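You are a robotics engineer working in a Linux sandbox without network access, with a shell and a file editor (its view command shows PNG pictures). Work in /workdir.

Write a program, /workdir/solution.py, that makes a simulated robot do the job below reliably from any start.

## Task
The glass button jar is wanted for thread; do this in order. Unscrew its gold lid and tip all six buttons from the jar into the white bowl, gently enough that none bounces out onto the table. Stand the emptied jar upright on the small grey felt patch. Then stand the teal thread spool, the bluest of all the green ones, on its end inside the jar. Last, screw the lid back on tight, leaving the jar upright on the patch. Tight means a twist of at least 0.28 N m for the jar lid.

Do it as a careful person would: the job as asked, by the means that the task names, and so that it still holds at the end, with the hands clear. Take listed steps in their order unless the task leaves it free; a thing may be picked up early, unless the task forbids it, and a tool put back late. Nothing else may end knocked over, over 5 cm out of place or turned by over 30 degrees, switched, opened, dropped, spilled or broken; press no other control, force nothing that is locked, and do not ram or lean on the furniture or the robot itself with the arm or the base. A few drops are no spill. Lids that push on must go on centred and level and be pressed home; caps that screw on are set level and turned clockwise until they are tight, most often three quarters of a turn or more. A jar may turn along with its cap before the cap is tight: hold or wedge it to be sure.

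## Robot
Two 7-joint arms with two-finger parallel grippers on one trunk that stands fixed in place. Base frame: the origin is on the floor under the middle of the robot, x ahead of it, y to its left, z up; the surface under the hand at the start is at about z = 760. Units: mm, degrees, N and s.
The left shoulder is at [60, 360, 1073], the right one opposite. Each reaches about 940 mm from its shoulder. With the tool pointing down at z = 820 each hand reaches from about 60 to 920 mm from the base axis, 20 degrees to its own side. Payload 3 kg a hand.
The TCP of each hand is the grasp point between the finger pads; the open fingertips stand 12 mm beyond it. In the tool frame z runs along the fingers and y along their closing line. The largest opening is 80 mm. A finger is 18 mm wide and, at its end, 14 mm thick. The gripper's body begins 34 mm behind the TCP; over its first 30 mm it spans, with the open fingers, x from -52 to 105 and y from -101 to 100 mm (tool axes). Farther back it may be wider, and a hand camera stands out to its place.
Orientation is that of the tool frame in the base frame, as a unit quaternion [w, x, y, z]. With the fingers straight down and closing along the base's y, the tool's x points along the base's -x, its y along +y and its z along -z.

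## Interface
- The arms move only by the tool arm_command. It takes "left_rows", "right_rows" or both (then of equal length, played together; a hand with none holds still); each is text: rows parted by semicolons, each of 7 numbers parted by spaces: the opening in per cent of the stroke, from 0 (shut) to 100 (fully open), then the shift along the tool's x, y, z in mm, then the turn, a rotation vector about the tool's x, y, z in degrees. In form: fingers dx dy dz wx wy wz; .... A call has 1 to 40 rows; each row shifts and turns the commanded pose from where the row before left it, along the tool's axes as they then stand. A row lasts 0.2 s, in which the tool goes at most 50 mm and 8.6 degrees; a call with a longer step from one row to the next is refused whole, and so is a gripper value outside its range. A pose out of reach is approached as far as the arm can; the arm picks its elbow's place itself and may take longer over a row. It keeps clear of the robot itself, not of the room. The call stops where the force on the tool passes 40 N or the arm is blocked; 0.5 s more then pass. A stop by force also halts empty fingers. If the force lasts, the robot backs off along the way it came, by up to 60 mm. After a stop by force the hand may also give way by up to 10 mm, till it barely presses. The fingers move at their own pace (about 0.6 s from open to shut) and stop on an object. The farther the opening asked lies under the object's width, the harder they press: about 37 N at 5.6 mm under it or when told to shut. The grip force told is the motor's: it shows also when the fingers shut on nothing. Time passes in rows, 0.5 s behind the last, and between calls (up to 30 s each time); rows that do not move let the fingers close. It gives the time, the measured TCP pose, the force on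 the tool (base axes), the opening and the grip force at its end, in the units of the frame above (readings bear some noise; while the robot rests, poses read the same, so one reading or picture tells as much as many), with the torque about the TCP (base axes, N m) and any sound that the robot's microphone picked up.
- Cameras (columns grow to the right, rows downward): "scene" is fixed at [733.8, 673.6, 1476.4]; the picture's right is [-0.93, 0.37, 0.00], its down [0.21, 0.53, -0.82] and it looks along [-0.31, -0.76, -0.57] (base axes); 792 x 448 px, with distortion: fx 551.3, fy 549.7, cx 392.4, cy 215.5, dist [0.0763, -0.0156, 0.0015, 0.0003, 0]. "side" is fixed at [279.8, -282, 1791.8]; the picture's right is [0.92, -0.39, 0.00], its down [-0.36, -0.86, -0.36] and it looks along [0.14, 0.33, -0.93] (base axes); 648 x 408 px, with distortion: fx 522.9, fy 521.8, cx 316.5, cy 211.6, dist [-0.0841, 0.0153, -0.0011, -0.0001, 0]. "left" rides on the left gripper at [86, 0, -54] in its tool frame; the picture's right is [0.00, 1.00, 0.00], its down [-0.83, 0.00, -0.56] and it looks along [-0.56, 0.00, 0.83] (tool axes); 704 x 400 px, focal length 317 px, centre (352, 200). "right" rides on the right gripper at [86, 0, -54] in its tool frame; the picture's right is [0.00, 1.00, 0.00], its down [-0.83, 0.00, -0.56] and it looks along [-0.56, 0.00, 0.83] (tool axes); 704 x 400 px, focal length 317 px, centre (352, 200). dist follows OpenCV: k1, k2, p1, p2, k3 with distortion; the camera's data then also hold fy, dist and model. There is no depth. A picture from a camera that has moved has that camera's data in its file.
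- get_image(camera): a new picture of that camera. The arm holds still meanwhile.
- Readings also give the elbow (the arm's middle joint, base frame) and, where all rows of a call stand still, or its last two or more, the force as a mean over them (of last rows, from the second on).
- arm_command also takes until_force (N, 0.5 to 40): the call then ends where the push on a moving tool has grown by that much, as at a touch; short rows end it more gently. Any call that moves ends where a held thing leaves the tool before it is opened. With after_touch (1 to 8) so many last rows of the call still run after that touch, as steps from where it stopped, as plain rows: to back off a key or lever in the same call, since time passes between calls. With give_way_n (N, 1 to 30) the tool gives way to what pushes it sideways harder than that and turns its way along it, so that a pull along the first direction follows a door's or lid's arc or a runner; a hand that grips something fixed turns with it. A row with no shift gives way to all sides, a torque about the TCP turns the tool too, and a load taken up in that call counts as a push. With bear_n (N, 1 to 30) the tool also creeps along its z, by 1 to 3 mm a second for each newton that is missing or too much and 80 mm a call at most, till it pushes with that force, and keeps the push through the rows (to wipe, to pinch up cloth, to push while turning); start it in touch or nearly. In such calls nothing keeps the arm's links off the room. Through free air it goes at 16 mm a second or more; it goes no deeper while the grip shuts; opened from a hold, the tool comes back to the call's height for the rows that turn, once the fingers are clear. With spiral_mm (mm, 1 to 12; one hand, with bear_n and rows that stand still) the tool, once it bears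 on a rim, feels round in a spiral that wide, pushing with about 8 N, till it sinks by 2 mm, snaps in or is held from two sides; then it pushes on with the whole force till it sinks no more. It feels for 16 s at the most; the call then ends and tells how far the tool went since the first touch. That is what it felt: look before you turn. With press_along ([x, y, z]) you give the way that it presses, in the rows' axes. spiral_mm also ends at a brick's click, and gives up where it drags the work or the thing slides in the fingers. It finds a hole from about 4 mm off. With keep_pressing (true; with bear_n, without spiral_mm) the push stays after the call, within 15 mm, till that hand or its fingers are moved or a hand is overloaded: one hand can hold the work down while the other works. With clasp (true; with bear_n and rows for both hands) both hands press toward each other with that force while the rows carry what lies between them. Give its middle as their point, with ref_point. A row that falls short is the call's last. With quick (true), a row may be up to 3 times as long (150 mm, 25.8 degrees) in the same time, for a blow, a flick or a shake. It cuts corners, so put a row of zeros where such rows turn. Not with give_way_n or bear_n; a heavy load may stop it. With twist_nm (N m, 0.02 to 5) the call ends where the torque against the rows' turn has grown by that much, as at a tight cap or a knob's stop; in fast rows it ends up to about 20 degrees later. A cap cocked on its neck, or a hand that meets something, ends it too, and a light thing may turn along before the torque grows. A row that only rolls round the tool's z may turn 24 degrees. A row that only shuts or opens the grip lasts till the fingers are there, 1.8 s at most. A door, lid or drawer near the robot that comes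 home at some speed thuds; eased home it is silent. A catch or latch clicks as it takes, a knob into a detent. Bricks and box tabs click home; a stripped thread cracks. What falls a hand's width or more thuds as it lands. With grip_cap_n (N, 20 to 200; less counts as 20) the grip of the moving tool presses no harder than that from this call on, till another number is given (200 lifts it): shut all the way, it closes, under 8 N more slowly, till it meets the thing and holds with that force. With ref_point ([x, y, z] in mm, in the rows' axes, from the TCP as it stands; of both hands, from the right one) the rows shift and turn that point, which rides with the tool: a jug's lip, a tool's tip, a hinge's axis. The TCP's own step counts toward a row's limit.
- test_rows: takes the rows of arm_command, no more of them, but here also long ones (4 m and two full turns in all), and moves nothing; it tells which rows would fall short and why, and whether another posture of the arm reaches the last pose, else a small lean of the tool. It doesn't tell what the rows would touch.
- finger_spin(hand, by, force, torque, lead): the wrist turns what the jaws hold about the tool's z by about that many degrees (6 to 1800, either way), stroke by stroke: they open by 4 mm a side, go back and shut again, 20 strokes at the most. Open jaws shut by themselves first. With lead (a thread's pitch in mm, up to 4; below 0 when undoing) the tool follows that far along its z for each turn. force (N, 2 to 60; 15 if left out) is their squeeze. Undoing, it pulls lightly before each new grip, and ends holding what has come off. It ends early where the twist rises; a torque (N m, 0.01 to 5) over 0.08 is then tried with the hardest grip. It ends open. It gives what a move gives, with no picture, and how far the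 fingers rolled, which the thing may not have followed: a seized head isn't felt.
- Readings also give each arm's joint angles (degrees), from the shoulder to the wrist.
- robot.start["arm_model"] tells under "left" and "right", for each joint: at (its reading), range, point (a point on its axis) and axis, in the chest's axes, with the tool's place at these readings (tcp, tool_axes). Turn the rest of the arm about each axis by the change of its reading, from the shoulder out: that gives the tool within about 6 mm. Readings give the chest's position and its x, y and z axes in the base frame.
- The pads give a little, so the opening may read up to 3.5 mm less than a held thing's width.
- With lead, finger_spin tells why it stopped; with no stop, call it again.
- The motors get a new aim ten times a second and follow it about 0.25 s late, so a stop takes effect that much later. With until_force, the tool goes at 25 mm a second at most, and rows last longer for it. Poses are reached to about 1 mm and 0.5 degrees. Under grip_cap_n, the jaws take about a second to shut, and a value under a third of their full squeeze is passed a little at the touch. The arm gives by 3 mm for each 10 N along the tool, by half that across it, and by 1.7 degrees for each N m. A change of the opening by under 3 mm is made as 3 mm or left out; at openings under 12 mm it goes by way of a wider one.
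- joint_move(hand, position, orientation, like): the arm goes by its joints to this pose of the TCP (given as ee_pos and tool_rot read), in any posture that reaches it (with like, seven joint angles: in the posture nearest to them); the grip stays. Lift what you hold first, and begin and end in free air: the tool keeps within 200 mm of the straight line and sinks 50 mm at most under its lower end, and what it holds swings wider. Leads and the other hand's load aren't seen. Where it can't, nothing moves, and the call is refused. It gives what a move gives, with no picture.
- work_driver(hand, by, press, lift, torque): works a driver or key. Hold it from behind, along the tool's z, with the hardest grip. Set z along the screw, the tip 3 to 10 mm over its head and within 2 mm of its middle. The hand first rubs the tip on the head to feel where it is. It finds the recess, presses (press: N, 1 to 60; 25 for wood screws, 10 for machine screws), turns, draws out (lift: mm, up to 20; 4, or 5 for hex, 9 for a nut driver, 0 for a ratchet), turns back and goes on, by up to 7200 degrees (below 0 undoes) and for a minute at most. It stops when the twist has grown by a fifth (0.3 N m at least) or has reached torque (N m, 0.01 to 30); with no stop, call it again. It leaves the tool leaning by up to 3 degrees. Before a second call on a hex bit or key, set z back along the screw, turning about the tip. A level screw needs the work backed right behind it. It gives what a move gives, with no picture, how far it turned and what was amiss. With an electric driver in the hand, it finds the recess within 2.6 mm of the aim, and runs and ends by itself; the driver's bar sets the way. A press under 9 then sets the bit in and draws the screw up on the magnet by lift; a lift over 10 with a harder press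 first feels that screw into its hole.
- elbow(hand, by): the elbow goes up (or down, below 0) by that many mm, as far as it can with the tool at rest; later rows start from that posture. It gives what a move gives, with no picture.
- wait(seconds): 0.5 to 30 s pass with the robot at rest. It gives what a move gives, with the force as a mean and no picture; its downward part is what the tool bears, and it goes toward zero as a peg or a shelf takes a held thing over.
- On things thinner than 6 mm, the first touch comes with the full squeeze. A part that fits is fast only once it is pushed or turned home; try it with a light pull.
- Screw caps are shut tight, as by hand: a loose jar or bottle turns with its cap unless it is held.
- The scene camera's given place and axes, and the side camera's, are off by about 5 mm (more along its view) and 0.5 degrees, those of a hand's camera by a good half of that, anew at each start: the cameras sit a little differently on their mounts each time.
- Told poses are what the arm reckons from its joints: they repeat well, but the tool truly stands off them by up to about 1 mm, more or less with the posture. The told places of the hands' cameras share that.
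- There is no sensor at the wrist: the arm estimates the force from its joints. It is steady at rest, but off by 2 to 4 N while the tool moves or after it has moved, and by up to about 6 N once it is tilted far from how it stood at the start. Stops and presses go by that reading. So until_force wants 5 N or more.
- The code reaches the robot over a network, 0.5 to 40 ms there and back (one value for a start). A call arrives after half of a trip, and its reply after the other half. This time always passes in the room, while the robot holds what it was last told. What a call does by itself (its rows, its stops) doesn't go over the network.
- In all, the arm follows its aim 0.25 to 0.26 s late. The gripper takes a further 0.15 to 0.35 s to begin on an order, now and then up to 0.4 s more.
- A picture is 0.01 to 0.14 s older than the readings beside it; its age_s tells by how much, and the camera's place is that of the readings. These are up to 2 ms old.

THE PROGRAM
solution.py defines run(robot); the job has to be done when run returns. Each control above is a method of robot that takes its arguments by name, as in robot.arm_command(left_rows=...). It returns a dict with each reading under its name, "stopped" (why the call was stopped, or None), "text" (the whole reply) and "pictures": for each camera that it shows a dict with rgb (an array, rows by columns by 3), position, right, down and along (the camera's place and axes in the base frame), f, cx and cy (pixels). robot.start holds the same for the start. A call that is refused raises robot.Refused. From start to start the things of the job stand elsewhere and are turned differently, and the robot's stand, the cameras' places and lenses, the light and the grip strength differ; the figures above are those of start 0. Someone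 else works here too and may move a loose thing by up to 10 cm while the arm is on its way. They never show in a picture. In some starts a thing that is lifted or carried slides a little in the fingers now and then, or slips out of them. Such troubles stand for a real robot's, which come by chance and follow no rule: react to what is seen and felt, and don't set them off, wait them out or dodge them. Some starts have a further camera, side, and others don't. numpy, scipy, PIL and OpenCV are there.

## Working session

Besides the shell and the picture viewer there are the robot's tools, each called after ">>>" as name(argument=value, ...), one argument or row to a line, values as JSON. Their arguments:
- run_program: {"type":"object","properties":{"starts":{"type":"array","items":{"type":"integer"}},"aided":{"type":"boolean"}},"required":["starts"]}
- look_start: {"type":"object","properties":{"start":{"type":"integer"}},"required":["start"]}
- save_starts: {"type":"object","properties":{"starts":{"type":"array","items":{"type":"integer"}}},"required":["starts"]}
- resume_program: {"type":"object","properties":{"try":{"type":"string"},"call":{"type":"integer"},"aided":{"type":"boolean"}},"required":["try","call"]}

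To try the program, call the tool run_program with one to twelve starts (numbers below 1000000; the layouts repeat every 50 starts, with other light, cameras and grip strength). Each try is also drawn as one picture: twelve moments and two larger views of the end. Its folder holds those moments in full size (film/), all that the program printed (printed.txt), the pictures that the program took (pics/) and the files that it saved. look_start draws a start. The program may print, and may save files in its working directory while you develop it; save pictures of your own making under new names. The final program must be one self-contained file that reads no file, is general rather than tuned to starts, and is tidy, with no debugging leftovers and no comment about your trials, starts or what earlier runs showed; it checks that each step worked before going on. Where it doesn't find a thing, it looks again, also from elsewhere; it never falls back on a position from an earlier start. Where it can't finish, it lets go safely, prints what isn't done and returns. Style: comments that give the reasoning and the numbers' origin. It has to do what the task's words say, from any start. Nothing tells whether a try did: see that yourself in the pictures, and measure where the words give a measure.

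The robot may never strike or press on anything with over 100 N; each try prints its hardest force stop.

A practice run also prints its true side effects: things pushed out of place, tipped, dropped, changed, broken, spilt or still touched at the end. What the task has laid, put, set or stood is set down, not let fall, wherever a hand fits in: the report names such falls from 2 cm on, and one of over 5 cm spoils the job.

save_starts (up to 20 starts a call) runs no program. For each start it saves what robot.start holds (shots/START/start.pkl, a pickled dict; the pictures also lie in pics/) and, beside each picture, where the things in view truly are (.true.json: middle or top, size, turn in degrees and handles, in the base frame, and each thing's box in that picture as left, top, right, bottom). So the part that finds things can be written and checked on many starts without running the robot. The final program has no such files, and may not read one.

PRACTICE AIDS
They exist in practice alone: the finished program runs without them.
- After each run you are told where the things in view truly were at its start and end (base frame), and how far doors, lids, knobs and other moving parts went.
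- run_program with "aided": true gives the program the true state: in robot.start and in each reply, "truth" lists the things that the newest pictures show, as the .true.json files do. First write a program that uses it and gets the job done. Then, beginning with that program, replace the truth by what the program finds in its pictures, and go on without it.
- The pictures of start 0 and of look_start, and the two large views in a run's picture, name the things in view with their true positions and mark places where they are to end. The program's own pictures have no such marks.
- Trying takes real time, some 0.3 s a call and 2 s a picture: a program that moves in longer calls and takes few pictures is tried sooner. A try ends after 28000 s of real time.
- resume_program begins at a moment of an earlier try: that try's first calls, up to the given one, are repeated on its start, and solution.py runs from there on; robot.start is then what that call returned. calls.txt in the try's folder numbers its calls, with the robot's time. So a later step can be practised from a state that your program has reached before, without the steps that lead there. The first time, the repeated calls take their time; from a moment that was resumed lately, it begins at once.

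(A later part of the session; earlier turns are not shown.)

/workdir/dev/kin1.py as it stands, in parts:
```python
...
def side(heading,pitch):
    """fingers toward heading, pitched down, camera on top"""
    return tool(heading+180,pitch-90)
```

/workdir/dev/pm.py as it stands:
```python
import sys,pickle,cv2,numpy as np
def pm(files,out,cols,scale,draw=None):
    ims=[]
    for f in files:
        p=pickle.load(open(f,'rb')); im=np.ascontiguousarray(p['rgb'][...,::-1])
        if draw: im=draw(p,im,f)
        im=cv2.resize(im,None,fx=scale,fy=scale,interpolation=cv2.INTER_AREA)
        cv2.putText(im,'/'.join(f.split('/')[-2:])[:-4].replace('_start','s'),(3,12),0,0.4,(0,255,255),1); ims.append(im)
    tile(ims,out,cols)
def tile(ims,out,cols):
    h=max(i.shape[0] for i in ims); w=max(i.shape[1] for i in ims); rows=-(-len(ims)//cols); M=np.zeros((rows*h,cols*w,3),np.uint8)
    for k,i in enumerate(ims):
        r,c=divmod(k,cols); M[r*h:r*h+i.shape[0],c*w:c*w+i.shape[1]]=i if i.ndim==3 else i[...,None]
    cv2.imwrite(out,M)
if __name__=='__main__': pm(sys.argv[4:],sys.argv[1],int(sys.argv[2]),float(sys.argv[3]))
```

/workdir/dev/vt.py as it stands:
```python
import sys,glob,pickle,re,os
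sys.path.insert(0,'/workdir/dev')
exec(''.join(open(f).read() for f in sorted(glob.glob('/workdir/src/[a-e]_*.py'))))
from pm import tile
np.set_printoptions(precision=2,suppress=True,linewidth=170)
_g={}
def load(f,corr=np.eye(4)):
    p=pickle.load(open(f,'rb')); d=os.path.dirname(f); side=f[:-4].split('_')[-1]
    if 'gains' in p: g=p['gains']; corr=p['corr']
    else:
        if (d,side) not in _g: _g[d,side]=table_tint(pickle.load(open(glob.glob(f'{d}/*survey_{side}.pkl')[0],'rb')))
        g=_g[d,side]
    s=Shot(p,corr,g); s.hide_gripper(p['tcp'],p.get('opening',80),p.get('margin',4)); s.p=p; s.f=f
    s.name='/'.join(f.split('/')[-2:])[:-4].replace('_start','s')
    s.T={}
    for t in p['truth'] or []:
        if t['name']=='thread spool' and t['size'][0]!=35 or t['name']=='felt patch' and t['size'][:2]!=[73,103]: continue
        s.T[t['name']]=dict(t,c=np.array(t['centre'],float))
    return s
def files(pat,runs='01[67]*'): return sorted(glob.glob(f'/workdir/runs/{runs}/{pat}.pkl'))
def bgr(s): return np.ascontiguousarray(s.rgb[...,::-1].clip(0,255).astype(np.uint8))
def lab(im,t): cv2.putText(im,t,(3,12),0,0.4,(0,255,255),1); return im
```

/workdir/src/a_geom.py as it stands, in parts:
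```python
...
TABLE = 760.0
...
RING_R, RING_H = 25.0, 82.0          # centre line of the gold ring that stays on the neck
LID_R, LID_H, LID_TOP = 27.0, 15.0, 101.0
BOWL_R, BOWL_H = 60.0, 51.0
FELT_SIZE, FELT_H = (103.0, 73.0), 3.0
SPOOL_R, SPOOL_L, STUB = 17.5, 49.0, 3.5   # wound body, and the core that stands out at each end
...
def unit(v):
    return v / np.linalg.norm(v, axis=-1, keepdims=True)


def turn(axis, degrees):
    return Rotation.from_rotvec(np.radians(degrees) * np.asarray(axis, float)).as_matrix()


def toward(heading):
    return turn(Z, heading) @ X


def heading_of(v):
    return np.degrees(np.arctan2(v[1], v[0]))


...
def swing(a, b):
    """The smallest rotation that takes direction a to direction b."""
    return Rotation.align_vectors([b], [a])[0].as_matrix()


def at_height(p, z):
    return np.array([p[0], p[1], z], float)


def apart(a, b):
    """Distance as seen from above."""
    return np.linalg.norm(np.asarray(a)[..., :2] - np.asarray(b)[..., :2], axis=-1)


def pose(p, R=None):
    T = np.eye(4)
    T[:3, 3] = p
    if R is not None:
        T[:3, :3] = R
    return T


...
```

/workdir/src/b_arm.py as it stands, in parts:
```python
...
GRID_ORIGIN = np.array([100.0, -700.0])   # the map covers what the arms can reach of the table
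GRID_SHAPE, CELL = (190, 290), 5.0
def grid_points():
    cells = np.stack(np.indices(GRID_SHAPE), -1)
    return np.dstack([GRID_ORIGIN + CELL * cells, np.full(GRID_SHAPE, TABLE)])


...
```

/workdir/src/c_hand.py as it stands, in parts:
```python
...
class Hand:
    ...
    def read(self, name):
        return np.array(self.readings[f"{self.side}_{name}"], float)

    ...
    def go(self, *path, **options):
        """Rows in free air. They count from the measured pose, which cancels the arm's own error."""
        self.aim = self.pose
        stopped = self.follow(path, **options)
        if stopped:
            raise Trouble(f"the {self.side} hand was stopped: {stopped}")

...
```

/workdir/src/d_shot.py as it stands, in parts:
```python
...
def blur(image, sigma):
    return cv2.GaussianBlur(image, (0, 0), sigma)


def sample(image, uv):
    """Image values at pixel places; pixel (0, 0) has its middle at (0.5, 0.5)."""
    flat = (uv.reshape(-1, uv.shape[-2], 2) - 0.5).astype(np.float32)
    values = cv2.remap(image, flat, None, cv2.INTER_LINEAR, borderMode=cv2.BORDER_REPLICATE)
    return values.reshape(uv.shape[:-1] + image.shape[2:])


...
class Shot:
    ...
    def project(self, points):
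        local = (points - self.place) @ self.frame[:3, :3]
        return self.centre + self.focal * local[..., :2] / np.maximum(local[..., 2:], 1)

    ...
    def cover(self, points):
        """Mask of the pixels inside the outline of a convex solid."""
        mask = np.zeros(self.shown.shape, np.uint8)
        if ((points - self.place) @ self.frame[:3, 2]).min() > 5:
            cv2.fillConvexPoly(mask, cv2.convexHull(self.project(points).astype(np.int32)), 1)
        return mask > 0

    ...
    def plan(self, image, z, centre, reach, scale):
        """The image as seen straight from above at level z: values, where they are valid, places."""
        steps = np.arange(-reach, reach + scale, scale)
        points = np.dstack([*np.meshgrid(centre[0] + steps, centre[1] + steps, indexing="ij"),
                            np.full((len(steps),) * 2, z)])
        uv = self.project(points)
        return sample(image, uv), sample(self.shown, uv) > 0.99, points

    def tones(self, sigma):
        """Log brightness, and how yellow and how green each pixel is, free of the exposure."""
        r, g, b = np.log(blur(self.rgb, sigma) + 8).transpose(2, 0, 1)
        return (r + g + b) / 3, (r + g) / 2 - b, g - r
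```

```bash
cd /workdir; cat > src/e_see.py <<'E'
# ---------------------------------------------------------------- finding things

def ramp(value, zero, one):
    return ((value - zero) / (one - zero)).clip(0, 1)


def goldness(shot):
    """The gold measures 0.4 to 0.8 in yellow, the jar's cream label and the floor under 0.25."""
    _, yellow, green = shot.tones(0.8)
    return ramp(yellow, 0.15, 0.45) * ramp(green, -0.42, -0.28) * ramp(green, 0.2, 0.08)


def greens(shot, sigma):
    """How surely a pixel is green thread, and how blue that green is (0 none, 1 cyan)."""
    r, g, b = blur(shot.rgb, sigma).transpose(2, 0, 1)
    green = ramp(np.log((g + 8) / (r + 8)), 0.15, 0.5) * (g > 0.95 * b)
    return green, (b - r) / np.maximum(g - r, 6)


def tealness(shot):
    """The teal thread measures about 0.7 in blueness, the other greens 0.25 to 0.46."""
    return greens(shot, 0.8)[0] * ramp(greens(shot, 1.5)[1], 0.45, 0.6)


def circle(radius, z=0.0):
    a = np.linspace(0, 2 * np.pi, 60, endpoint=False)
    return np.column_stack([radius * np.cos(a), radius * np.sin(a), np.full(60, z)])


# Points whose hull is each thing's outline, in its own frame. The lid's origin is the middle of its
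# top, the jar's that of its base, the spool's its centre with z along the core.
LID_SHAPE = np.vstack([circle(LID_R), circle(LID_R, -LID_H)])
CAPPED_SHAPE = np.vstack([circle(LID_R), circle(LID_R - 0.5, RING_H - LID_TOP)])
RING_SHAPE = circle(RING_R, RING_H)
SPOOL_SHAPE = np.vstack([circle(SPOOL_R - inset, end * (SPOOL_L / 2 - 1.5 + inset))
                         for end in (-1, 1) for inset in (0, 1.5)])
FELT_SHAPE = np.array([(a * FELT_SIZE[0] / 2, b * FELT_SIZE[1] / 2, 0) for a in (-1, 1) for b in (-1, 1)])


def outline(shot, points):
    """Sides of the convex outline of points in the picture: starts, vectors, outward normals."""
    uv = shot.project(points)
    corners = uv[cv2.convexHull(uv.astype(np.float32), returnPoints=False)[:, 0]]
    sides = np.roll(corners, -1, 0) - corners
    return corners, sides, unit(sides[:, ::-1] * (1, -1))


def fit_outline(views, shape, T, slack, search, ridge=False):
    """Move a shape from the pose T until its outline lies on the edge of a score image.

    views are (shot, score) pairs, with the score high inside the thing, or along a thin ridge.
    slack is how far each of the shifts along, and turns about, the base axes may be expected to go.
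    search is how many mm off the outline may be. Gives the pose and the share of the visible
    outline that was found.
    """
    def placed(x):
        x = x * slack
        return pose(T[:3, 3] + x[:3], turn(x[3:], 1) @ T[:3, :3])

    def offsets(x):
        points = shape @ placed(x)[:3, :3].T + placed(x)[:3, 3]
        parts = []
        for (shot, _), edge in zip(views, edges):
            corners, _, normals = outline(shot, points)
            parts.append((edge @ normals.T - (corners * normals).sum(1)).max(1))
        return np.concatenate(parts)

    def misfit(x):
        # Edges far off the outline belong to something else and count less and less. Neighbouring
        # edge points err together, so all of them count as about a dozen good to a pixel.
        d = offsets(x) / spread
        return np.append(0.3 * spread * np.sign(d) * np.sqrt(np.log1p(d * d)), x)

    slack, x = np.array(slack, float), np.zeros(6)
    for width in (search, search, search / 2, search / 4, 0):
        edges, tried = [], 0
        for shot, score in views:
            corners, sides, normals = outline(shot, shape @ placed(x)[:3, :3].T + placed(x)[:3, 3])
            ends = np.cumsum(np.linalg.norm(sides, axis=1))
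            along = (np.arange(150) + 0.5) * ends[-1] / 150
            i = np.searchsorted(ends, along)
            spots = corners[i] + sides[i] - unit(sides[i]) * (ends[i] - along)[:, None]
            per_mm = shot.focal[0] / max((placed(x)[:3, :3] @ shape.mean(0) + placed(x)[:3, 3] - shot.place)
                                         @ shot.frame[:3, 2], 30)
            reach = 4 + width * per_mm
            t = np.arange(-reach, reach + 0.1, 0.25)
            profiles = sample(score, spots[:, None] + t[:, None] * normals[i][:, None])
            if ridge:   # matched to the ring's 3 mm wire
                response = ndimage.gaussian_filter1d(profiles, 4 * max(per_mm, 1), axis=1)
            else:       # a full step comes out near 1
                response = -16 * ndimage.gaussian_filter1d(profiles, 4, axis=1, order=1)
            best = (response * np.exp(-0.5 * (t / reach) ** 2)).argmax(1)
            edge = spots + t[best, None] * normals[i]
            shown = sample(shot.shown, np.stack([spots, edge])).min(0) > 0.99
            found = shown & (response[np.arange(150), best] > 0.15) & (abs(t[best]) < reach - 0.5)
            edges.append(edge[found])
            tried += shown.sum()
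        if sum(map(len, edges)) < 20:
            return T, 0.0
        spread = max(1.0, reach / 5)
        x = least_squares(misfit, x, diff_step=None, max_nfev=15).x
    return placed(x), (abs(offsets(x)) < max(1.5, 0.7 * per_mm)).sum() / max(tried, 50)


def correlate(image, kernel):
    return cv2.filter2D(image.astype(np.float32), -1, kernel.astype(np.float32), borderType=cv2.BORDER_CONSTANT)


def stencil(reach, scale):
    steps = scale * np.arange(-int(reach / scale), int(reach / scale) + 1)
    return np.meshgrid(steps, steps, indexing="ij")


def mean_under(values, valid, kernel):
    """Mean of the valid values under a kernel; hidden parts beyond two fifths count as zero."""
    return correlate(values * valid, kernel) / np.maximum(correlate(valid, kernel), 0.6 * kernel.sum())


def peak(score, points):
    i = np.unravel_index(score.argmax(), score.shape)
    return points[i], score[i]


ON_TABLE = (5, 5, 0.01, 0.01, 0.01, 0.01)   # slack of a thing that stands at a known height
ANY_HEIGHT = (5, 5, 10, 0.01, 0.01, 0.01)
ANY_WAY = (5, 5, 5, 8, 8, 8)


def find_lid(shot, z, near, reach, shape=LID_SHAPE, slack=ON_TABLE):
    """Pose of a gold lid whose top is at about the level z, or None."""
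    gold = goldness(shot)
    values, valid, points = shot.plan(gold, z, near, reach + 40, 2.0)
    radius = np.hypot(*stencil(40, 2.0))
    score = mean_under(values, valid, radius < LID_R - 2) - mean_under(values, valid, abs(radius - LID_R - 8) < 4)
    for _ in range(3):
        centre, match = peak(score, points)
        if match < 0.35:
            break
        T, share = fit_outline([(shot, gold)], shape, pose(centre), slack, 10)
        if share > 0.6:
            return T
        score[apart(points, centre) < 40] = 0
    return None


def find_ring(shot, base, near, reach, slack=ON_TABLE):
    """Pose of the open jar, standing at the level base, from the gold ring on its neck; or None."""
    gold = goldness(shot)
    values, valid, points = shot.plan(gold, base + RING_H, near, reach + 40, 1.5)
    off = abs(np.hypot(*stencil(36, 1.5)) - RING_R)
    centre, match = peak(mean_under(values, valid, off < 2) - mean_under(values, valid, abs(off - 7) < 2), points)
    T, share = fit_outline([(shot, gold)], RING_SHAPE, pose(at_height(centre, base)), slack, 6, ridge=True)
    return T if match > 0.1 and share > 0.55 else None


def slopes(shot, z, near, reach, scale):
    """Plan view of the brightness gradient (per mm), of brightness and of colourfulness."""
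    light, yellow, green = shot.tones(0.7)
    values, valid, points = shot.plan(np.dstack([light, np.hypot(yellow, green)]), z, near, reach, scale)
    dx, dy = np.gradient(blur(values[..., 0], 0.8), scale)
    return dx, dy, values[..., 0], values[..., 1], ndimage.binary_erosion(valid, iterations=2), points


def find_bowl(shot, near, reach):
    """Middle of the bowl's foot and how well it matched. White on white, it shows only by its rim."""
    dx, dy, light, colour, valid, points = slopes(shot, TABLE + BOWL_H, near, reach + 70, 1.5)
    # Doubling the gradient's angle lets dark-to-light and light-to-dark edges count alike.
    field = (dx + 1j * dy) ** 2 / (dx * dx + dy * dy + 0.004 ** 2) * valid
    x, y = stencil(66, 1.5)
    radius = np.hypot(x, y)
    rim = abs(radius - BOWL_R + 1) < 2.5
    kernel = rim * (x + 1j * y) ** 2 / np.maximum(radius, 1) ** 2
    score = ((correlate(field.real, kernel.real) + correlate(field.imag, kernel.imag))
             / np.maximum(correlate(valid, rim), 0.7 * rim.sum()))
    white = (colour < 0.3) & (light > np.percentile(light[valid], 75) - 0.9) if valid.any() else valid
    score *= ramp(mean_under(white, valid, abs(radius - 50) < 8), 0.3, 0.6) * (points[..., 0] > GRID_ORIGIN[0] + 60)
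    centre, match = peak(score, points)
    return at_height(centre, TABLE), match


def find_felt(shot, near, reach):
    """Pose of the grey felt's top and how well it matched: a dark, plain, colourless rectangle."""
    dx, dy, light, colour, valid, points = slopes(shot, TABLE + FELT_H, near, reach + 70, 2.0)
    size = np.sqrt(dx * dx + dy * dy + 0.015 ** 2)
    dx, dy = dx / size * valid, dy / size * valid
    grey = (colour < 0.2) * (size < 0.03)
    x, y = stencil(68, 2.0)
    best = (0, near, 0)
    for heading in range(0, 180, 4):
        u, v = toward(heading)[:2], toward(heading + 90)[:2]
        a, b = x * u[0] + y * u[1], x * v[0] + y * v[1]
        over_a, over_b = abs(a) - FELT_SIZE[0] / 2, abs(b) - FELT_SIZE[1] / 2
        border = abs(np.maximum(over_a, over_b)) < 2
        normal = np.where((over_a > over_b)[..., None], np.sign(a)[..., None] * u, np.sign(b)[..., None] * v)
        score = ((correlate(dx, border * normal[..., 0]) + correlate(dy, border * normal[..., 1]))
                 / np.maximum(correlate(valid, border), 0.7 * border.sum()))
        centre, match = peak(score * mean_under(grey, valid, abs(np.maximum(over_a, over_b) + 9) < 4), points)
        best = max(best, (match, centre, heading), key=lambda b: b[0])
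    return pose(at_height(best[1], TABLE + FELT_H), turn(Z, best[2])), best[0]


def bluest_green(shot, near, reach):
    """Middle of the bluest patch of green thread as wide as a spool, and its blueness."""
    green, blue = greens(shot, 1.0)
    values, valid, points = shot.plan(np.dstack([green, green * blue]), TABLE + 25, near, reach + 15, 2.0)
    patch = np.hypot(*stencil(12, 2.0)) < 12
    share = mean_under(values[..., 0], valid, patch)
    return peak(mean_under(values[..., 1], valid, patch) / np.maximum(share, 0.5) * (share > 0.85), points)


def find_spool(shot, near, reach):
    """Pose of the teal spool, lying or standing on the table, or None."""
    centre, blueness = bluest_green(shot, near, reach)
    if blueness < 0.55:
        return None
    teal = tealness(shot)
    values, _, points = shot.plan(teal, TABLE + SPOOL_R, centre, 60, 1.0)
    labels, _ = ndimage.label(ndimage.binary_opening(values > 0.5, iterations=4))
    patch = points[labels == max(labels[55:66, 55:66].max(), 1)]
    if len(patch) < 500:
        return None
    middle, lengthwise = patch.mean(0), np.linalg.eigh(np.cov(patch.T))[1][:, 2]
    lying = fit_outline([(shot, teal)], SPOOL_SHAPE, pose(middle, swing(Z, lengthwise)), (5, 5, 0.01, 0.01, 0.01, 15), 6)
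    middle = shot.hit(shot.project(middle), TABLE + SPOOL_L / 2 + STUB)
    standing = fit_outline([(shot, teal)], SPOOL_SHAPE, pose(middle), ON_TABLE, 6)
    T, share = max(lying, standing, key=lambda fit: fit[1])
    return T if share > 0.45 else None


def bare_table(shot):
    """Mask of the table's bare top: the largest smooth and colourless stretch of the picture."""
    light, yellow, green = shot.tones(1.2)
    rough = np.hypot(*np.gradient(light)) > 0.022
    level = np.percentile(light[shot.shown > 0], 75)
    plain = ~rough & (np.hypot(yellow, green) < 0.16) & (light > level - 1.0) & (shot.shown > 0)
    # Specks are grain or stains; opening then cuts the leaks through faint outlines.
    labels, _ = ndimage.label(~plain, np.ones((3, 3)))
    plain |= np.bincount(labels.ravel())[labels] < 25
    labels, _ = ndimage.label(ndimage.binary_opening(plain, np.hypot(*stencil(4, 1)) < 4.5))
    sizes = np.bincount(labels.ravel())
    sizes[0] = 0
    return labels == sizes.argmax()


def clutter_heights(shots, known):
    """Height of whatever stands on each cell of the map, and the cells seen to be bare.

    A point is free if some camera sees bare table through it. Each cell's column rises until it
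    meets such a point, so the heights err on the high side. The outlines of the known things
    (hulls of points) tell nothing either way.
    """
    views = []
    for shot in shots:
        telling = shot.shown.copy()
        for points in known:
            telling[ndimage.binary_dilation(shot.cover(points), iterations=6)] = 0
        views.append((shot, telling, bare_table(shot).astype(np.float32)))
    heights, rising, bare = np.zeros(GRID_SHAPE), np.ones(GRID_SHAPE, bool), None
    for z in range(0, 400, 10):
        seen, free = np.zeros((2,) + GRID_SHAPE, bool)
        for shot, telling, table in views:
            uv = shot.project(grid_points() + z * Z)
            seen |= sample(telling, uv) > 0.99
            free |= sample(table, uv) > 0.99
        bare = free if bare is None else bare
        rising &= seen & ~free
        heights[rising] = z + 5
    return heights, bare


E
python - <<'E'
exec(open('/workdir/dev/vt.py').read())
import time
mid=np.array([480,50,0.]); 
for f in files('*survey*')+files('*start*')[:6]:
    s=load(f); t0=time.time(); near=s.hit([352,170],760)
    def e(p,n): return '%s'%(np.round(p[:2]-s.T[n]['c'][:2]) if n in s.T else 'FALSE@%s'%p[:2].round())
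    L=find_lid(s,861,near,480,CAPPED_SHAPE); B,mb=find_bowl(s,near,480); F,mf=find_felt(s,near,480); S,bl=bluest_green(s,near,600)
    print(s.name,'lid',e(L[:3,3],'jar lid') if L is not None else 'miss' if 'jar lid' in s.T else '-','| bowl %.2f'%mb,e(B,'damping bowl'),'| felt %.2f'%mf,e(F[:3,3],'felt patch'),'| sp %.2f'%bl,e(S,'thread spool'),'%.1fs'%(time.time()-t0))
E
```

```text
016s22/02_survey_left lid [5. 0.] | bowl 0.39 [120. 625.] | felt 0.90 [ 1. -3.] | sp 0.55 [-91. 116.] 2.6s
016s22/03_survey_right lid miss | bowl 0.81 [-4.  3.] | felt 0.62 [  -3. -726.] | sp 0.40 [-141.   81.] 2.8s
017s12/02_survey_left lid FALSE@[515.  70.] | bowl 0.42 [262. 579.] | felt 0.95 [ 3. -5.] | sp 0.48 [-41.  60.] 2.7s
017s12/03_survey_right lid [ 3. -2.] | bowl 0.79 [-0. -1.] | felt 0.53 [  33. -921.] | sp 0.37 [-125.   70.] 2.7s
017s17/02_survey_left lid [0. 8.] | bowl 0.72 [-8. 51.] | felt 0.94 [1. 6.] | sp 0.49 [-91. 124.] 2.7s
017s17/03_survey_right lid miss | bowl 0.77 [-3. -4.] | felt 0.92 [-2. -3.] | sp 0.48 [-90. 113.] 2.6s
017s29/02_survey_left lid miss | bowl 0.74 [-3. 16.] | felt 0.82 [-4. 10.] | sp 0.49 [-98. 126.] 2.6s
017s29/03_survey_right lid [-5.  7.] | bowl 0.89 [-7.  7.] | felt 0.95 [-8. 10.] | sp 0.51 [-122.   54.] 2.7s
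017s3/02_survey_left lid - | bowl 0.77 [-1. -4.] | felt 0.96 [-2. -3.] | sp 0.54 [-43.  64.] 2.7s
017s3/03_survey_right lid [ 5. -3.] | bowl 0.83 [ 3. -5.] | felt 0.54 [  97. -770.] | sp 0.50 [-88. 109.] 2.6s
017s31/02_survey_left lid [-1.  6.] | bowl 0.57 [-2. 89.] | felt 0.96 [-1.  6.] | sp 0.52 [-92. 123.] 2.7s
017s31/03_survey_right lid [3. 3.] | bowl 0.82 [4. 3.] | felt 0.53 [ 243. -904.] | sp 0.45 [-100.   35.] 2.7s
017s39/02_survey_left lid [4. 2.] | bowl 0.53 [-6. 84.] | felt 0.95 [3. 3.] | sp 0.47 [-129.  -50.] 2.6s
017s39/03_survey_right lid [ 2. -0.] | bowl 0.84 [-0.  1.] | felt 0.57 [  -34. -1290.] | sp 0.37 [-118.   43.] 2.7s
017s5/02_survey_left lid [-3. -2.] | bowl 0.49 [-6. 79.] | felt 0.92 [-4. -2.] | sp 0.53 [-55.  64.] 2.7s
017s5/03_survey_right lid [ 2. -1.] | bowl 0.83 [ 1. -1.] | felt 0.47 [  114. -1011.] | sp 0.41 [-135.   85.] 2.6s
016s22/00s_left lid - | bowl 0.54 [474. 305.] | felt 0.91 [ 7. -2.] | sp 0.73 [15. -7.] 2.5s
016s22/01s_right lid - | bowl 0.63 [457. 437.] | felt 0.44 [ 260. -386.] | sp 0.71 [6. 7.] 2.6s
017s12/00s_left lid [ 2. -5.] | bowl 0.42 [380. 182.] | felt 0.45 [493. 343.] | sp 0.67 [9. 2.] 2.6s
017s12/01s_right lid miss | bowl 0.56 [614. 203.] | felt 0.50 [ 290. -592.] | sp 0.68 [10.  1.] 2.6s
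017s17/00s_left lid FALSE@[577. -84.] | bowl 0.50 [219. 581.] | felt 0.43 [ 703. -411.] | sp 0.66 [ 3. 17.] 2.6s
017s17/01s_right lid FALSE@[574. -93.] | bowl 0.61 [587.  65.] | felt 0.50 [ 287. -887.] | sp 0.69 [5. 3.] 2.5s
```

```bash
cd /workdir; python - <<'E'
exec(open('/workdir/dev/vt.py').read())
ims=[]
for f in files('*bowl*')+files('*survey_right'):
    s=load(f); c=s.T['damping bowl']['c']; v,ok,pts=s.plan(s.rgb,811,c,85,1.0)
    ims.append(lab(np.ascontiguousarray((v[...,::-1]*ok[...,None]).clip(0,255).astype(np.uint8)),s.name[3:14]))
tile(ims,'/tmp/m.png',8)
E
```

```text
(no output)
```

View /tmp/m.png

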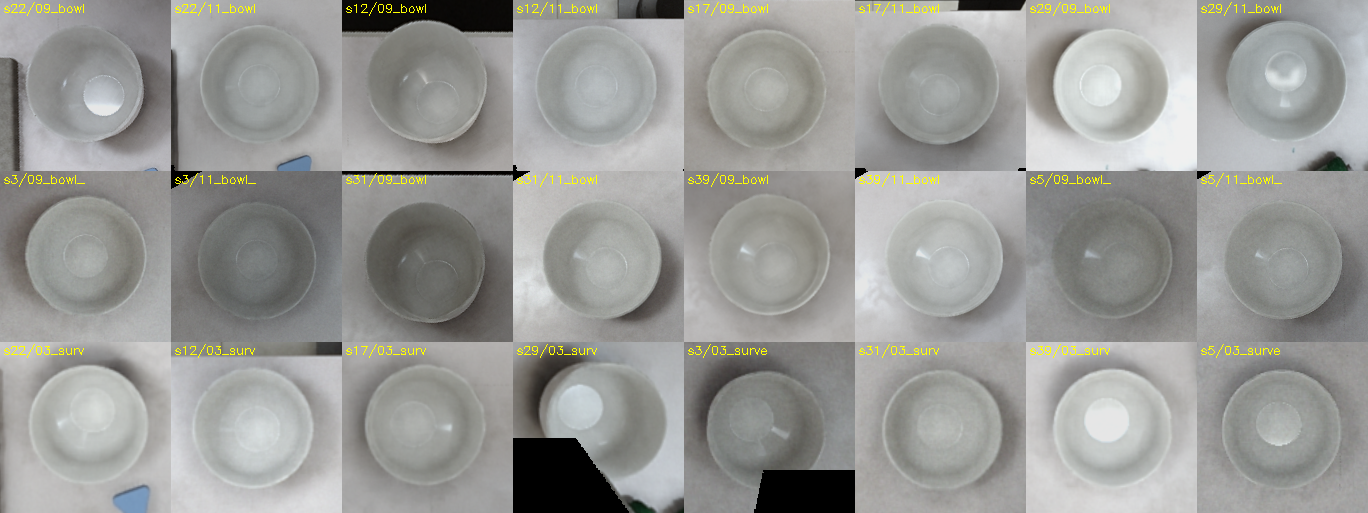

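```bash
cd /workdir; cat > /tmp/t.py <<'E'
exec(open('/workdir/dev/vt.py').read())
def score_map(shot,near,reach,hp,eps,wid,den):
    light, yellow, green = shot.tones(0.7)
    values, valid, points = shot.plan(np.dstack([light, np.hypot(yellow, green),green]), 811, near, reach+70, 1.5)
    l=values[...,0]; dx,dy=np.gradient(blur(l,0.8)-(blur(l,hp) if hp else 0),1.5); valid=ndimage.binary_erosion(valid,iterations=2); colour=values[...,1]
    field = (dx + 1j * dy) ** 2 / (dx * dx + dy * dy + eps ** 2) * valid
    x, y = stencil(72, 1.5); radius = np.hypot(x, y)
    rim = abs(radius - BOWL_R + 1) < wid
    kernel = rim * (x + 1j * y) ** 2 / np.maximum(radius, 1) ** 2
    score = ((correlate(field.real, kernel.real) + correlate(field.imag, kernel.imag)) / np.maximum(correlate(valid, rim), den * rim.sum()))
    white = (colour < 0.3) & (l > np.percentile(l[valid], 75) - 0.9)
    score *= ramp(mean_under(white, valid, abs(radius - 50) < 8), 0.3, 0.6) * (points[..., 0] > 160)
    gi=mean_under(values[...,2],valid,abs(radius-48)<8); go=mean_under(values[...,2],valid,abs(radius-67)<4)
    return score,points,gi,go,correlate(valid, rim)/rim.sum()
S=[load(f) for f in files('*bowl*')+files('*survey*')+files('*start*')[:6]]
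B={os.path.dirname(s.f):s.T['damping bowl']['c'] for s in S if 'damping bowl' in s.T}
for par in [(0,.004,2.5,.7),(3,.003,2.5,.7),(3,.002,3.5,.7),(2,.002,2.5,.7),(3,.003,2.5,.9)]:
    tr=[];fa=[];g=[];gf=[]
    for s in S:
        c=B[os.path.dirname(s.f)]; sc,p,gi,go,vis=score_map(s,s.hit([352,170],760),450,*par); d=apart(p,c)
        i=np.unravel_index((sc*(d<20)).argmax(),sc.shape)
        if vis[i]>0.7 and d[i]<20: tr.append(sc[i]); g.append((gi[i],gi[i]-go[i]))
        j=np.unravel_index((sc*(d>25)).argmax(),sc.shape); fa.append(sc[j]); gf.append((gi[j],gi[j]-go[j]))
    print(par,'true',np.sort(tr)[[0,1,2,len(tr)//2]],'false',np.sort(fa)[::-1][[0,1,2,5]])
print(np.percentile(g,[0,10,50,100],axis=0).T.round(3).tolist(),np.percentile(gf,[0,10,50,90,100],axis=0).T.round(3).tolist())
E
python /tmp/t.py
```

```text
(0, 0.004, 2.5, 0.7) true [0.63 0.64 0.67 0.79] false [0.81 0.72 0.69 0.67]
(3, 0.003, 2.5, 0.7) true [0.61 0.62 0.65 0.76] false [0.61 0.6  0.58 0.49]
(3, 0.002, 3.5, 0.7) true [0.6  0.64 0.65 0.76] false [0.62 0.61 0.6  0.5 ]
(2, 0.002, 2.5, 0.7) true [0.6  0.61 0.65 0.76] false [0.59 0.57 0.56 0.47]
(3, 0.003, 2.5, 0.9) true [0.54 0.57 0.6  0.75] false [0.54 0.5  0.49 0.45]
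[[-0.008, -0.001, 0.012, 0.031], [0.009, 0.014, 0.02, 0.03]] [[-0.229, -0.023, 0.008, 0.211, 0.27], [-0.229, -0.005, 0.007, 0.176, 0.248]]
```

```bash
cd /workdir; cat > /tmp/t.py <<'E'
exec(open('/workdir/dev/vt.py').read())
def score_map(shot,near,reach,hp,eps,wid,den,ks,cth):
    light, yellow, green = shot.tones(0.7)
    values, valid, points = shot.plan(np.dstack([light, np.hypot(yellow, green),green]), 811, near, reach+70, 1.5)
    l=values[...,0]; dx,dy=np.gradient(blur(l,0.8)-(blur(l,hp) if hp else 0),1.5); valid=ndimage.binary_erosion(valid,iterations=2); colour=blur(values[...,1],2)
    w=(dx*dx+dy*dy)/(dx * dx + dy * dy + eps ** 2) * valid; a=np.arctan2(dy,dx)
    x, y = stencil(72, 1.5); radius = np.hypot(x, y); b=np.arctan2(y,x)
    rim = abs(radius - BOWL_R + 1) < wid
    score = sum(correlate(w*f(k*a),rim*f(k*b)) for k in ks for f in(np.cos,np.sin))/len(ks) / np.maximum(correlate(valid, rim), den * rim.sum())
    white = (colour < cth) & (l > np.percentile(l[valid], 75) - 0.9)
    score *= ramp(mean_under(white, valid, abs(radius - 50) < 8), 0.3, 0.7) * (points[..., 0] > 160)
    return score,points,correlate(valid, rim)/rim.sum()
S=[load(f) for f in files('*bowl*')+files('*survey*')+files('*start*')[:6]]
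B={os.path.dirname(s.f):s.T['damping bowl']['c'] for s in S if 'damping bowl' in s.T}
for par in [(3,.003,2.5,.7,(2,),.15),(3,.003,2.5,.7,(2,4,6),.15),(3,.003,2.5,.7,(4,8),.15),(3,.003,2.5,.7,(8,12),.15)]:
    tr=[];fa=[]
    for s in S:
        c=B[os.path.dirname(s.f)]; sc,p,vis=score_map(s,s.hit([352,170],760),450,*par); d=apart(p,c)
        i=np.unravel_index((sc*(d<20)).argmax(),sc.shape)
        if vis[i]>0.7 and d[i]<20: tr.append(sc[i])
        j=np.unravel_index((sc*(d>25)).argmax(),sc.shape); fa.append((round(float(sc[j]),2),s.name,int(d[j])))
    print(par,'true',np.sort(tr)[[0,1,2,len(tr)//2]],'false',sorted(fa)[::-1][:4])
E
python /tmp/t.py
```

```text
(3, 0.003, 2.5, 0.7, (2,), 0.15) true [0.61 0.62 0.65 0.76] false [(0.6, '017s29/02_survey_left', 25), (0.57, '017s17/02_survey_left', 25), (0.57, '017s17/01s_right', 778), (0.5, '017s12/01s_right', 654)]
(3, 0.003, 2.5, 0.7, (2, 4, 6), 0.15) true [0.44 0.44 0.49 0.6 ] false [(0.45, '017s29/02_survey_left', 25), (0.34, '017s17/02_survey_left', 25), (0.3, '017s17/01s_right', 779), (0.3, '017s17/00s_left', 828)]
(3, 0.003, 2.5, 0.7, (4, 8), 0.15) true [0.31 0.31 0.36 0.48] false [(0.33, '017s29/02_survey_left', 25), (0.23, '017s17/00s_left', 828), (0.23, '016s22/09_bowl_left', 322), (0.23, '016s22/00s_left', 1177)]
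(3, 0.003, 2.5, 0.7, (8, 12), 0.15) true [0.14 0.15 0.16 0.27] false [(0.18, '017s17/00s_left', 825), (0.18, '017s12/00s_left', 952), (0.16, '017s29/02_survey_left', 25), (0.16, '016s22/00s_left', 901)]
```

```bash
cd /workdir; python - <<'E'
s=open('src/e_see.py').read()
a=s.index('def slopes'); b=s.index('def find_felt')
s=s[:a]+'''def slopes(shot, z, near, reach, scale):
    """Plan view of the sharp edges (gradient per mm), of brightness and of colourfulness.

    Shadows have soft borders, and taking out the blurred gradient drops them.
    """
    light, yellow, green = shot.tones(0.7)
    values, valid, points = shot.plan(np.dstack([light, np.hypot(yellow, green)]), z, near, reach, scale)
    light, colour = values.transpose(2, 0, 1)
    dx, dy = np.gradient(blur(light, 0.8) - blur(light, 3), scale)
    return dx, dy, light, blur(colour, 2), ndimage.binary_erosion(valid, iterations=2), points


def find_bowl(shot, near, reach):
    """Middle of the bowl's foot, or None, and its match. White on white, it shows by its rim."""
    dx, dy, light, colour, valid, points = slopes(shot, TABLE + BOWL_H, near, reach + 70, 1.5)
    if not valid.any():
        return None, 0.0
    weight = valid * (dx * dx + dy * dy) / (dx * dx + dy * dy + 0.003 ** 2)
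    x, y = stencil(66, 1.5)
    radius = np.hypot(x, y)
    rim = abs(radius - BOWL_R + 1) < 2.5
    # Even multiples of the angle let dark-to-light and light-to-dark edges count alike, and three
    # of them make the match sharp in direction: a rim scores over 0.44, other things up to 0.3.
    score = sum(correlate(weight * wave(k * np.arctan2(dy, dx)), rim * wave(k * np.arctan2(y, x)))
                for k in (2, 4, 6) for wave in (np.cos, np.sin)) / 3
    score /= np.maximum(correlate(valid, rim), 0.7 * rim.sum())
    white = (colour < 0.15) & (light > np.percentile(light[valid], 75) - 0.9)
    score *= ramp(mean_under(white, valid, abs(radius - 50) < 8), 0.3, 0.7)
    centre, match = peak(score * (points[..., 0] > GRID_ORIGIN[0] + 60), points)
    return at_height(centre, TABLE) if match > 0.36 else None, match


'''+s[b:]
open('src/e_see.py','w').write(s)
E
cat >> src/e_see.py <<'E'
def camera_correction(sightings):
    """The camera's true place in its told frame, from (told frame, pose) sightings of the lid.

    The lid stands still at a known height, so all that differs between the sightings is the
    camera's doing. The priors are the 3 mm and 0.3 degrees that the cameras are said to be off.
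    Also gives the worst misfit in mm.
    """
    seen = [(told, np.linalg.inv(told) @ T[:, 3]) for told, T in sightings]

    def misfit(x):
        correction = pose(x[:3], turn(x[3:6], 1))
        tops = np.array([(told @ correction @ local)[:3] for told, local in seen])
        return np.concatenate([(tops - at_height(x[6:], TABLE + LID_TOP)).ravel() / 0.5, x[:3] / 3, x[3:6] / 0.3])

    fit = least_squares(misfit, np.append(np.zeros(6), sightings[0][1][:2, 3]))
    return pose(fit.x[:3], turn(fit.x[3:6], 1)), 0.5 * abs(fit.fun[:-6]).max()


E
cat > /tmp/t.py <<'E'
exec(open('/workdir/dev/vt.py').read())
ims=[]
def draw(im,s,shape,T,col=(255,0,255)):
    c,_,_=outline(s,shape@T[:3,:3].T+T[:3,3]); cv2.polylines(im,[((c-0.5)*16).astype(np.int32)],True,col,1,cv2.LINE_AA,4)
def crop(im,s,p,r=80):
    u,v=s.project(p).astype(int); return cv2.getRectSubPix(im,(2*r,2*r),(float(u),float(v)))
for d in sorted(glob.glob('/workdir/runs/01[67]*')):
    si=[]
    for f in sorted(glob.glob(d+'/*lid_left.pkl')):
        s=load(f); c=s.T['jar lid']['c']+[0,0,7.5]; T=find_lid(s,861,c,60,CAPPED_SHAPE,ANY_HEIGHT); si.append((s.told,T))
    im=bgr(s); draw(im,s,CAPPED_SHAPE,T); ims.append(crop(im,s,T[:3,3]))
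    C,m=camera_correction(si)
    s=load(f,C); T=find_lid(s,861,c,60,CAPPED_SHAPE); e1=T[:2,3]-c[:2]
    s=load(glob.glob(d+'/*spool_left.pkl')[0],C); c=s.T['thread spool']['c']; S=find_spool(s,c,100); im=bgr(s); draw(im,s,SPOOL_SHAPE,S); ims.append(crop(im,s,c))
    s2=load(glob.glob(d+'/*felt_left.pkl')[0],C); F,mf=find_felt(s2,s2.T['felt patch']['c'],100)
    s3=load(glob.glob(d+'/*bowl_left.pkl')[0],C); B,mb=find_bowl(s3,s3.T['damping bowl']['c'],100)
    print(d[-8:],'t',C[:3,3],'mis %.2f'%m,'lid',e1,'spool',S[:3,3]-c,'%.1f'%((heading_of(S[:3,2])+59+90)%180-90),'felt %.2f'%mf,F[:2,3]-s2.T['felt patch']['c'][:2],'bowl %.2f'%mb,(B-s3.T['damping bowl']['c'])[:2])
tile(ims,'/tmp/m.png',8)
E
python /tmp/t.py
```

```text
_start22 t [ 2.   -2.24 -7.67] mis 1.07 lid [ 1.4  -0.97] spool [ 1.49 -0.82 -0.5 ] -0.0 felt 0.79 [2. 0.] bowl 0.54 [2.5 4. ]
_start12 t [ 2.36 -1.68 -0.84] mis 0.44 lid [ 0.3  -2.01] spool [ 0.65 -3.6  -0.5 ] 0.5 felt 0.86 [ 2. -2.] bowl 0.60 [ 2.5 -2. ]
_start17 t [-3.54  1.28 -1.14] mis 0.67 lid [ 1.2  -0.62] spool [ 1.84 -1.48 -0.5 ] 0.2 felt 0.83 [2. 0.] bowl 0.59 [ 1. -2.]
_start29 t [-1.04  1.06 -9.85] mis 0.74 lid [-1.74  1.83] spool [-0.26 -0.11 -0.5 ] 0.8 felt 0.83 [0. 2.] bowl 0.74 [-0.5 -0.5]
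7_start3 t [-0.15  1.21  3.76] mis 0.30 lid [ 0.62 -0.74] spool [ 0.05 -1.55 -0.5 ] 0.7 felt 0.82 [ 0. -2.] bowl 0.66 [-0.5 -2. ]
_start31 t [-4.97  1.53  1.64] mis 0.37 lid [0.85 0.94] spool [ 0.29  0.4  -0.5 ] 0.7 felt 0.72 [0. 0.] bowl 0.66 [1.  2.5]
_start39 t [ 0.73 -2.27  0.72] mis 0.17 lid [0.61 0.87] spool [ 1.67  0.19 -0.5 ] -0.0 felt 0.88 [0. 0.] bowl 0.64 [1. 1.]
7_start5 t [-0.13  1.77  1.52] mis 0.50 lid [-0.14 -1.03] spool [ 0.19 -1.54 -0.5 ] 0.6 felt 0.84 [ 0. -2.] bowl 0.45 [ 1.  -0.5]
```

View /tmp/m.png

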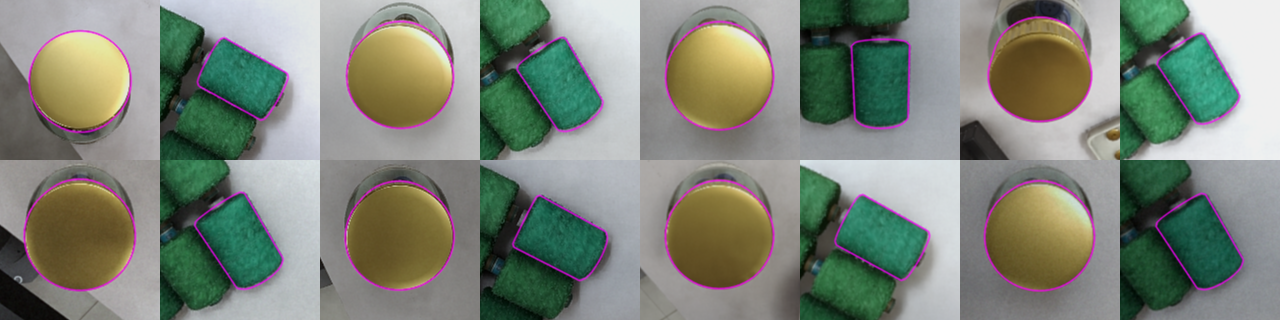

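```bash
cd /workdir; cat > /tmp/t.py <<'E'
exec(open('/workdir/dev/vt.py').read())
import time
ims=[]
for d in sorted(glob.glob('/workdir/runs/01[67]*'))[:6]:
    S=[load(f) for f in sorted(glob.glob(d+'/0[0-3]*.pkl'))]; T={}
    for s in S: T.update(s.T)
    j=at_height(T['button jar']['c'],760); b=at_height(T['damping bowl']['c'],760); f=T['felt patch']
    known=[np.vstack([circle(34),circle(34,101)])+j,np.vstack([circle(62),circle(62,51)])+b,circle(66)+f['c']]
    t0=time.time(); H,bare=clutter_heights(S,known); print('%.1f'%(time.time()-t0),end=' ')
    im=cv2.applyColorMap((H.clip(0,255)).astype(np.uint8),cv2.COLORMAP_TURBO); im[H==0]=90; im[bare]=255
    ims.append(lab(cv2.resize(im,None,fx=1.5,fy=1.5,interpolation=cv2.INTER_NEAREST),d[-8:]))
tile(ims,'/tmp/m.png',3)
E
python /tmp/t.py
```

```text
0.6 0.6 0.6 0.5 0.5 0.6 
```

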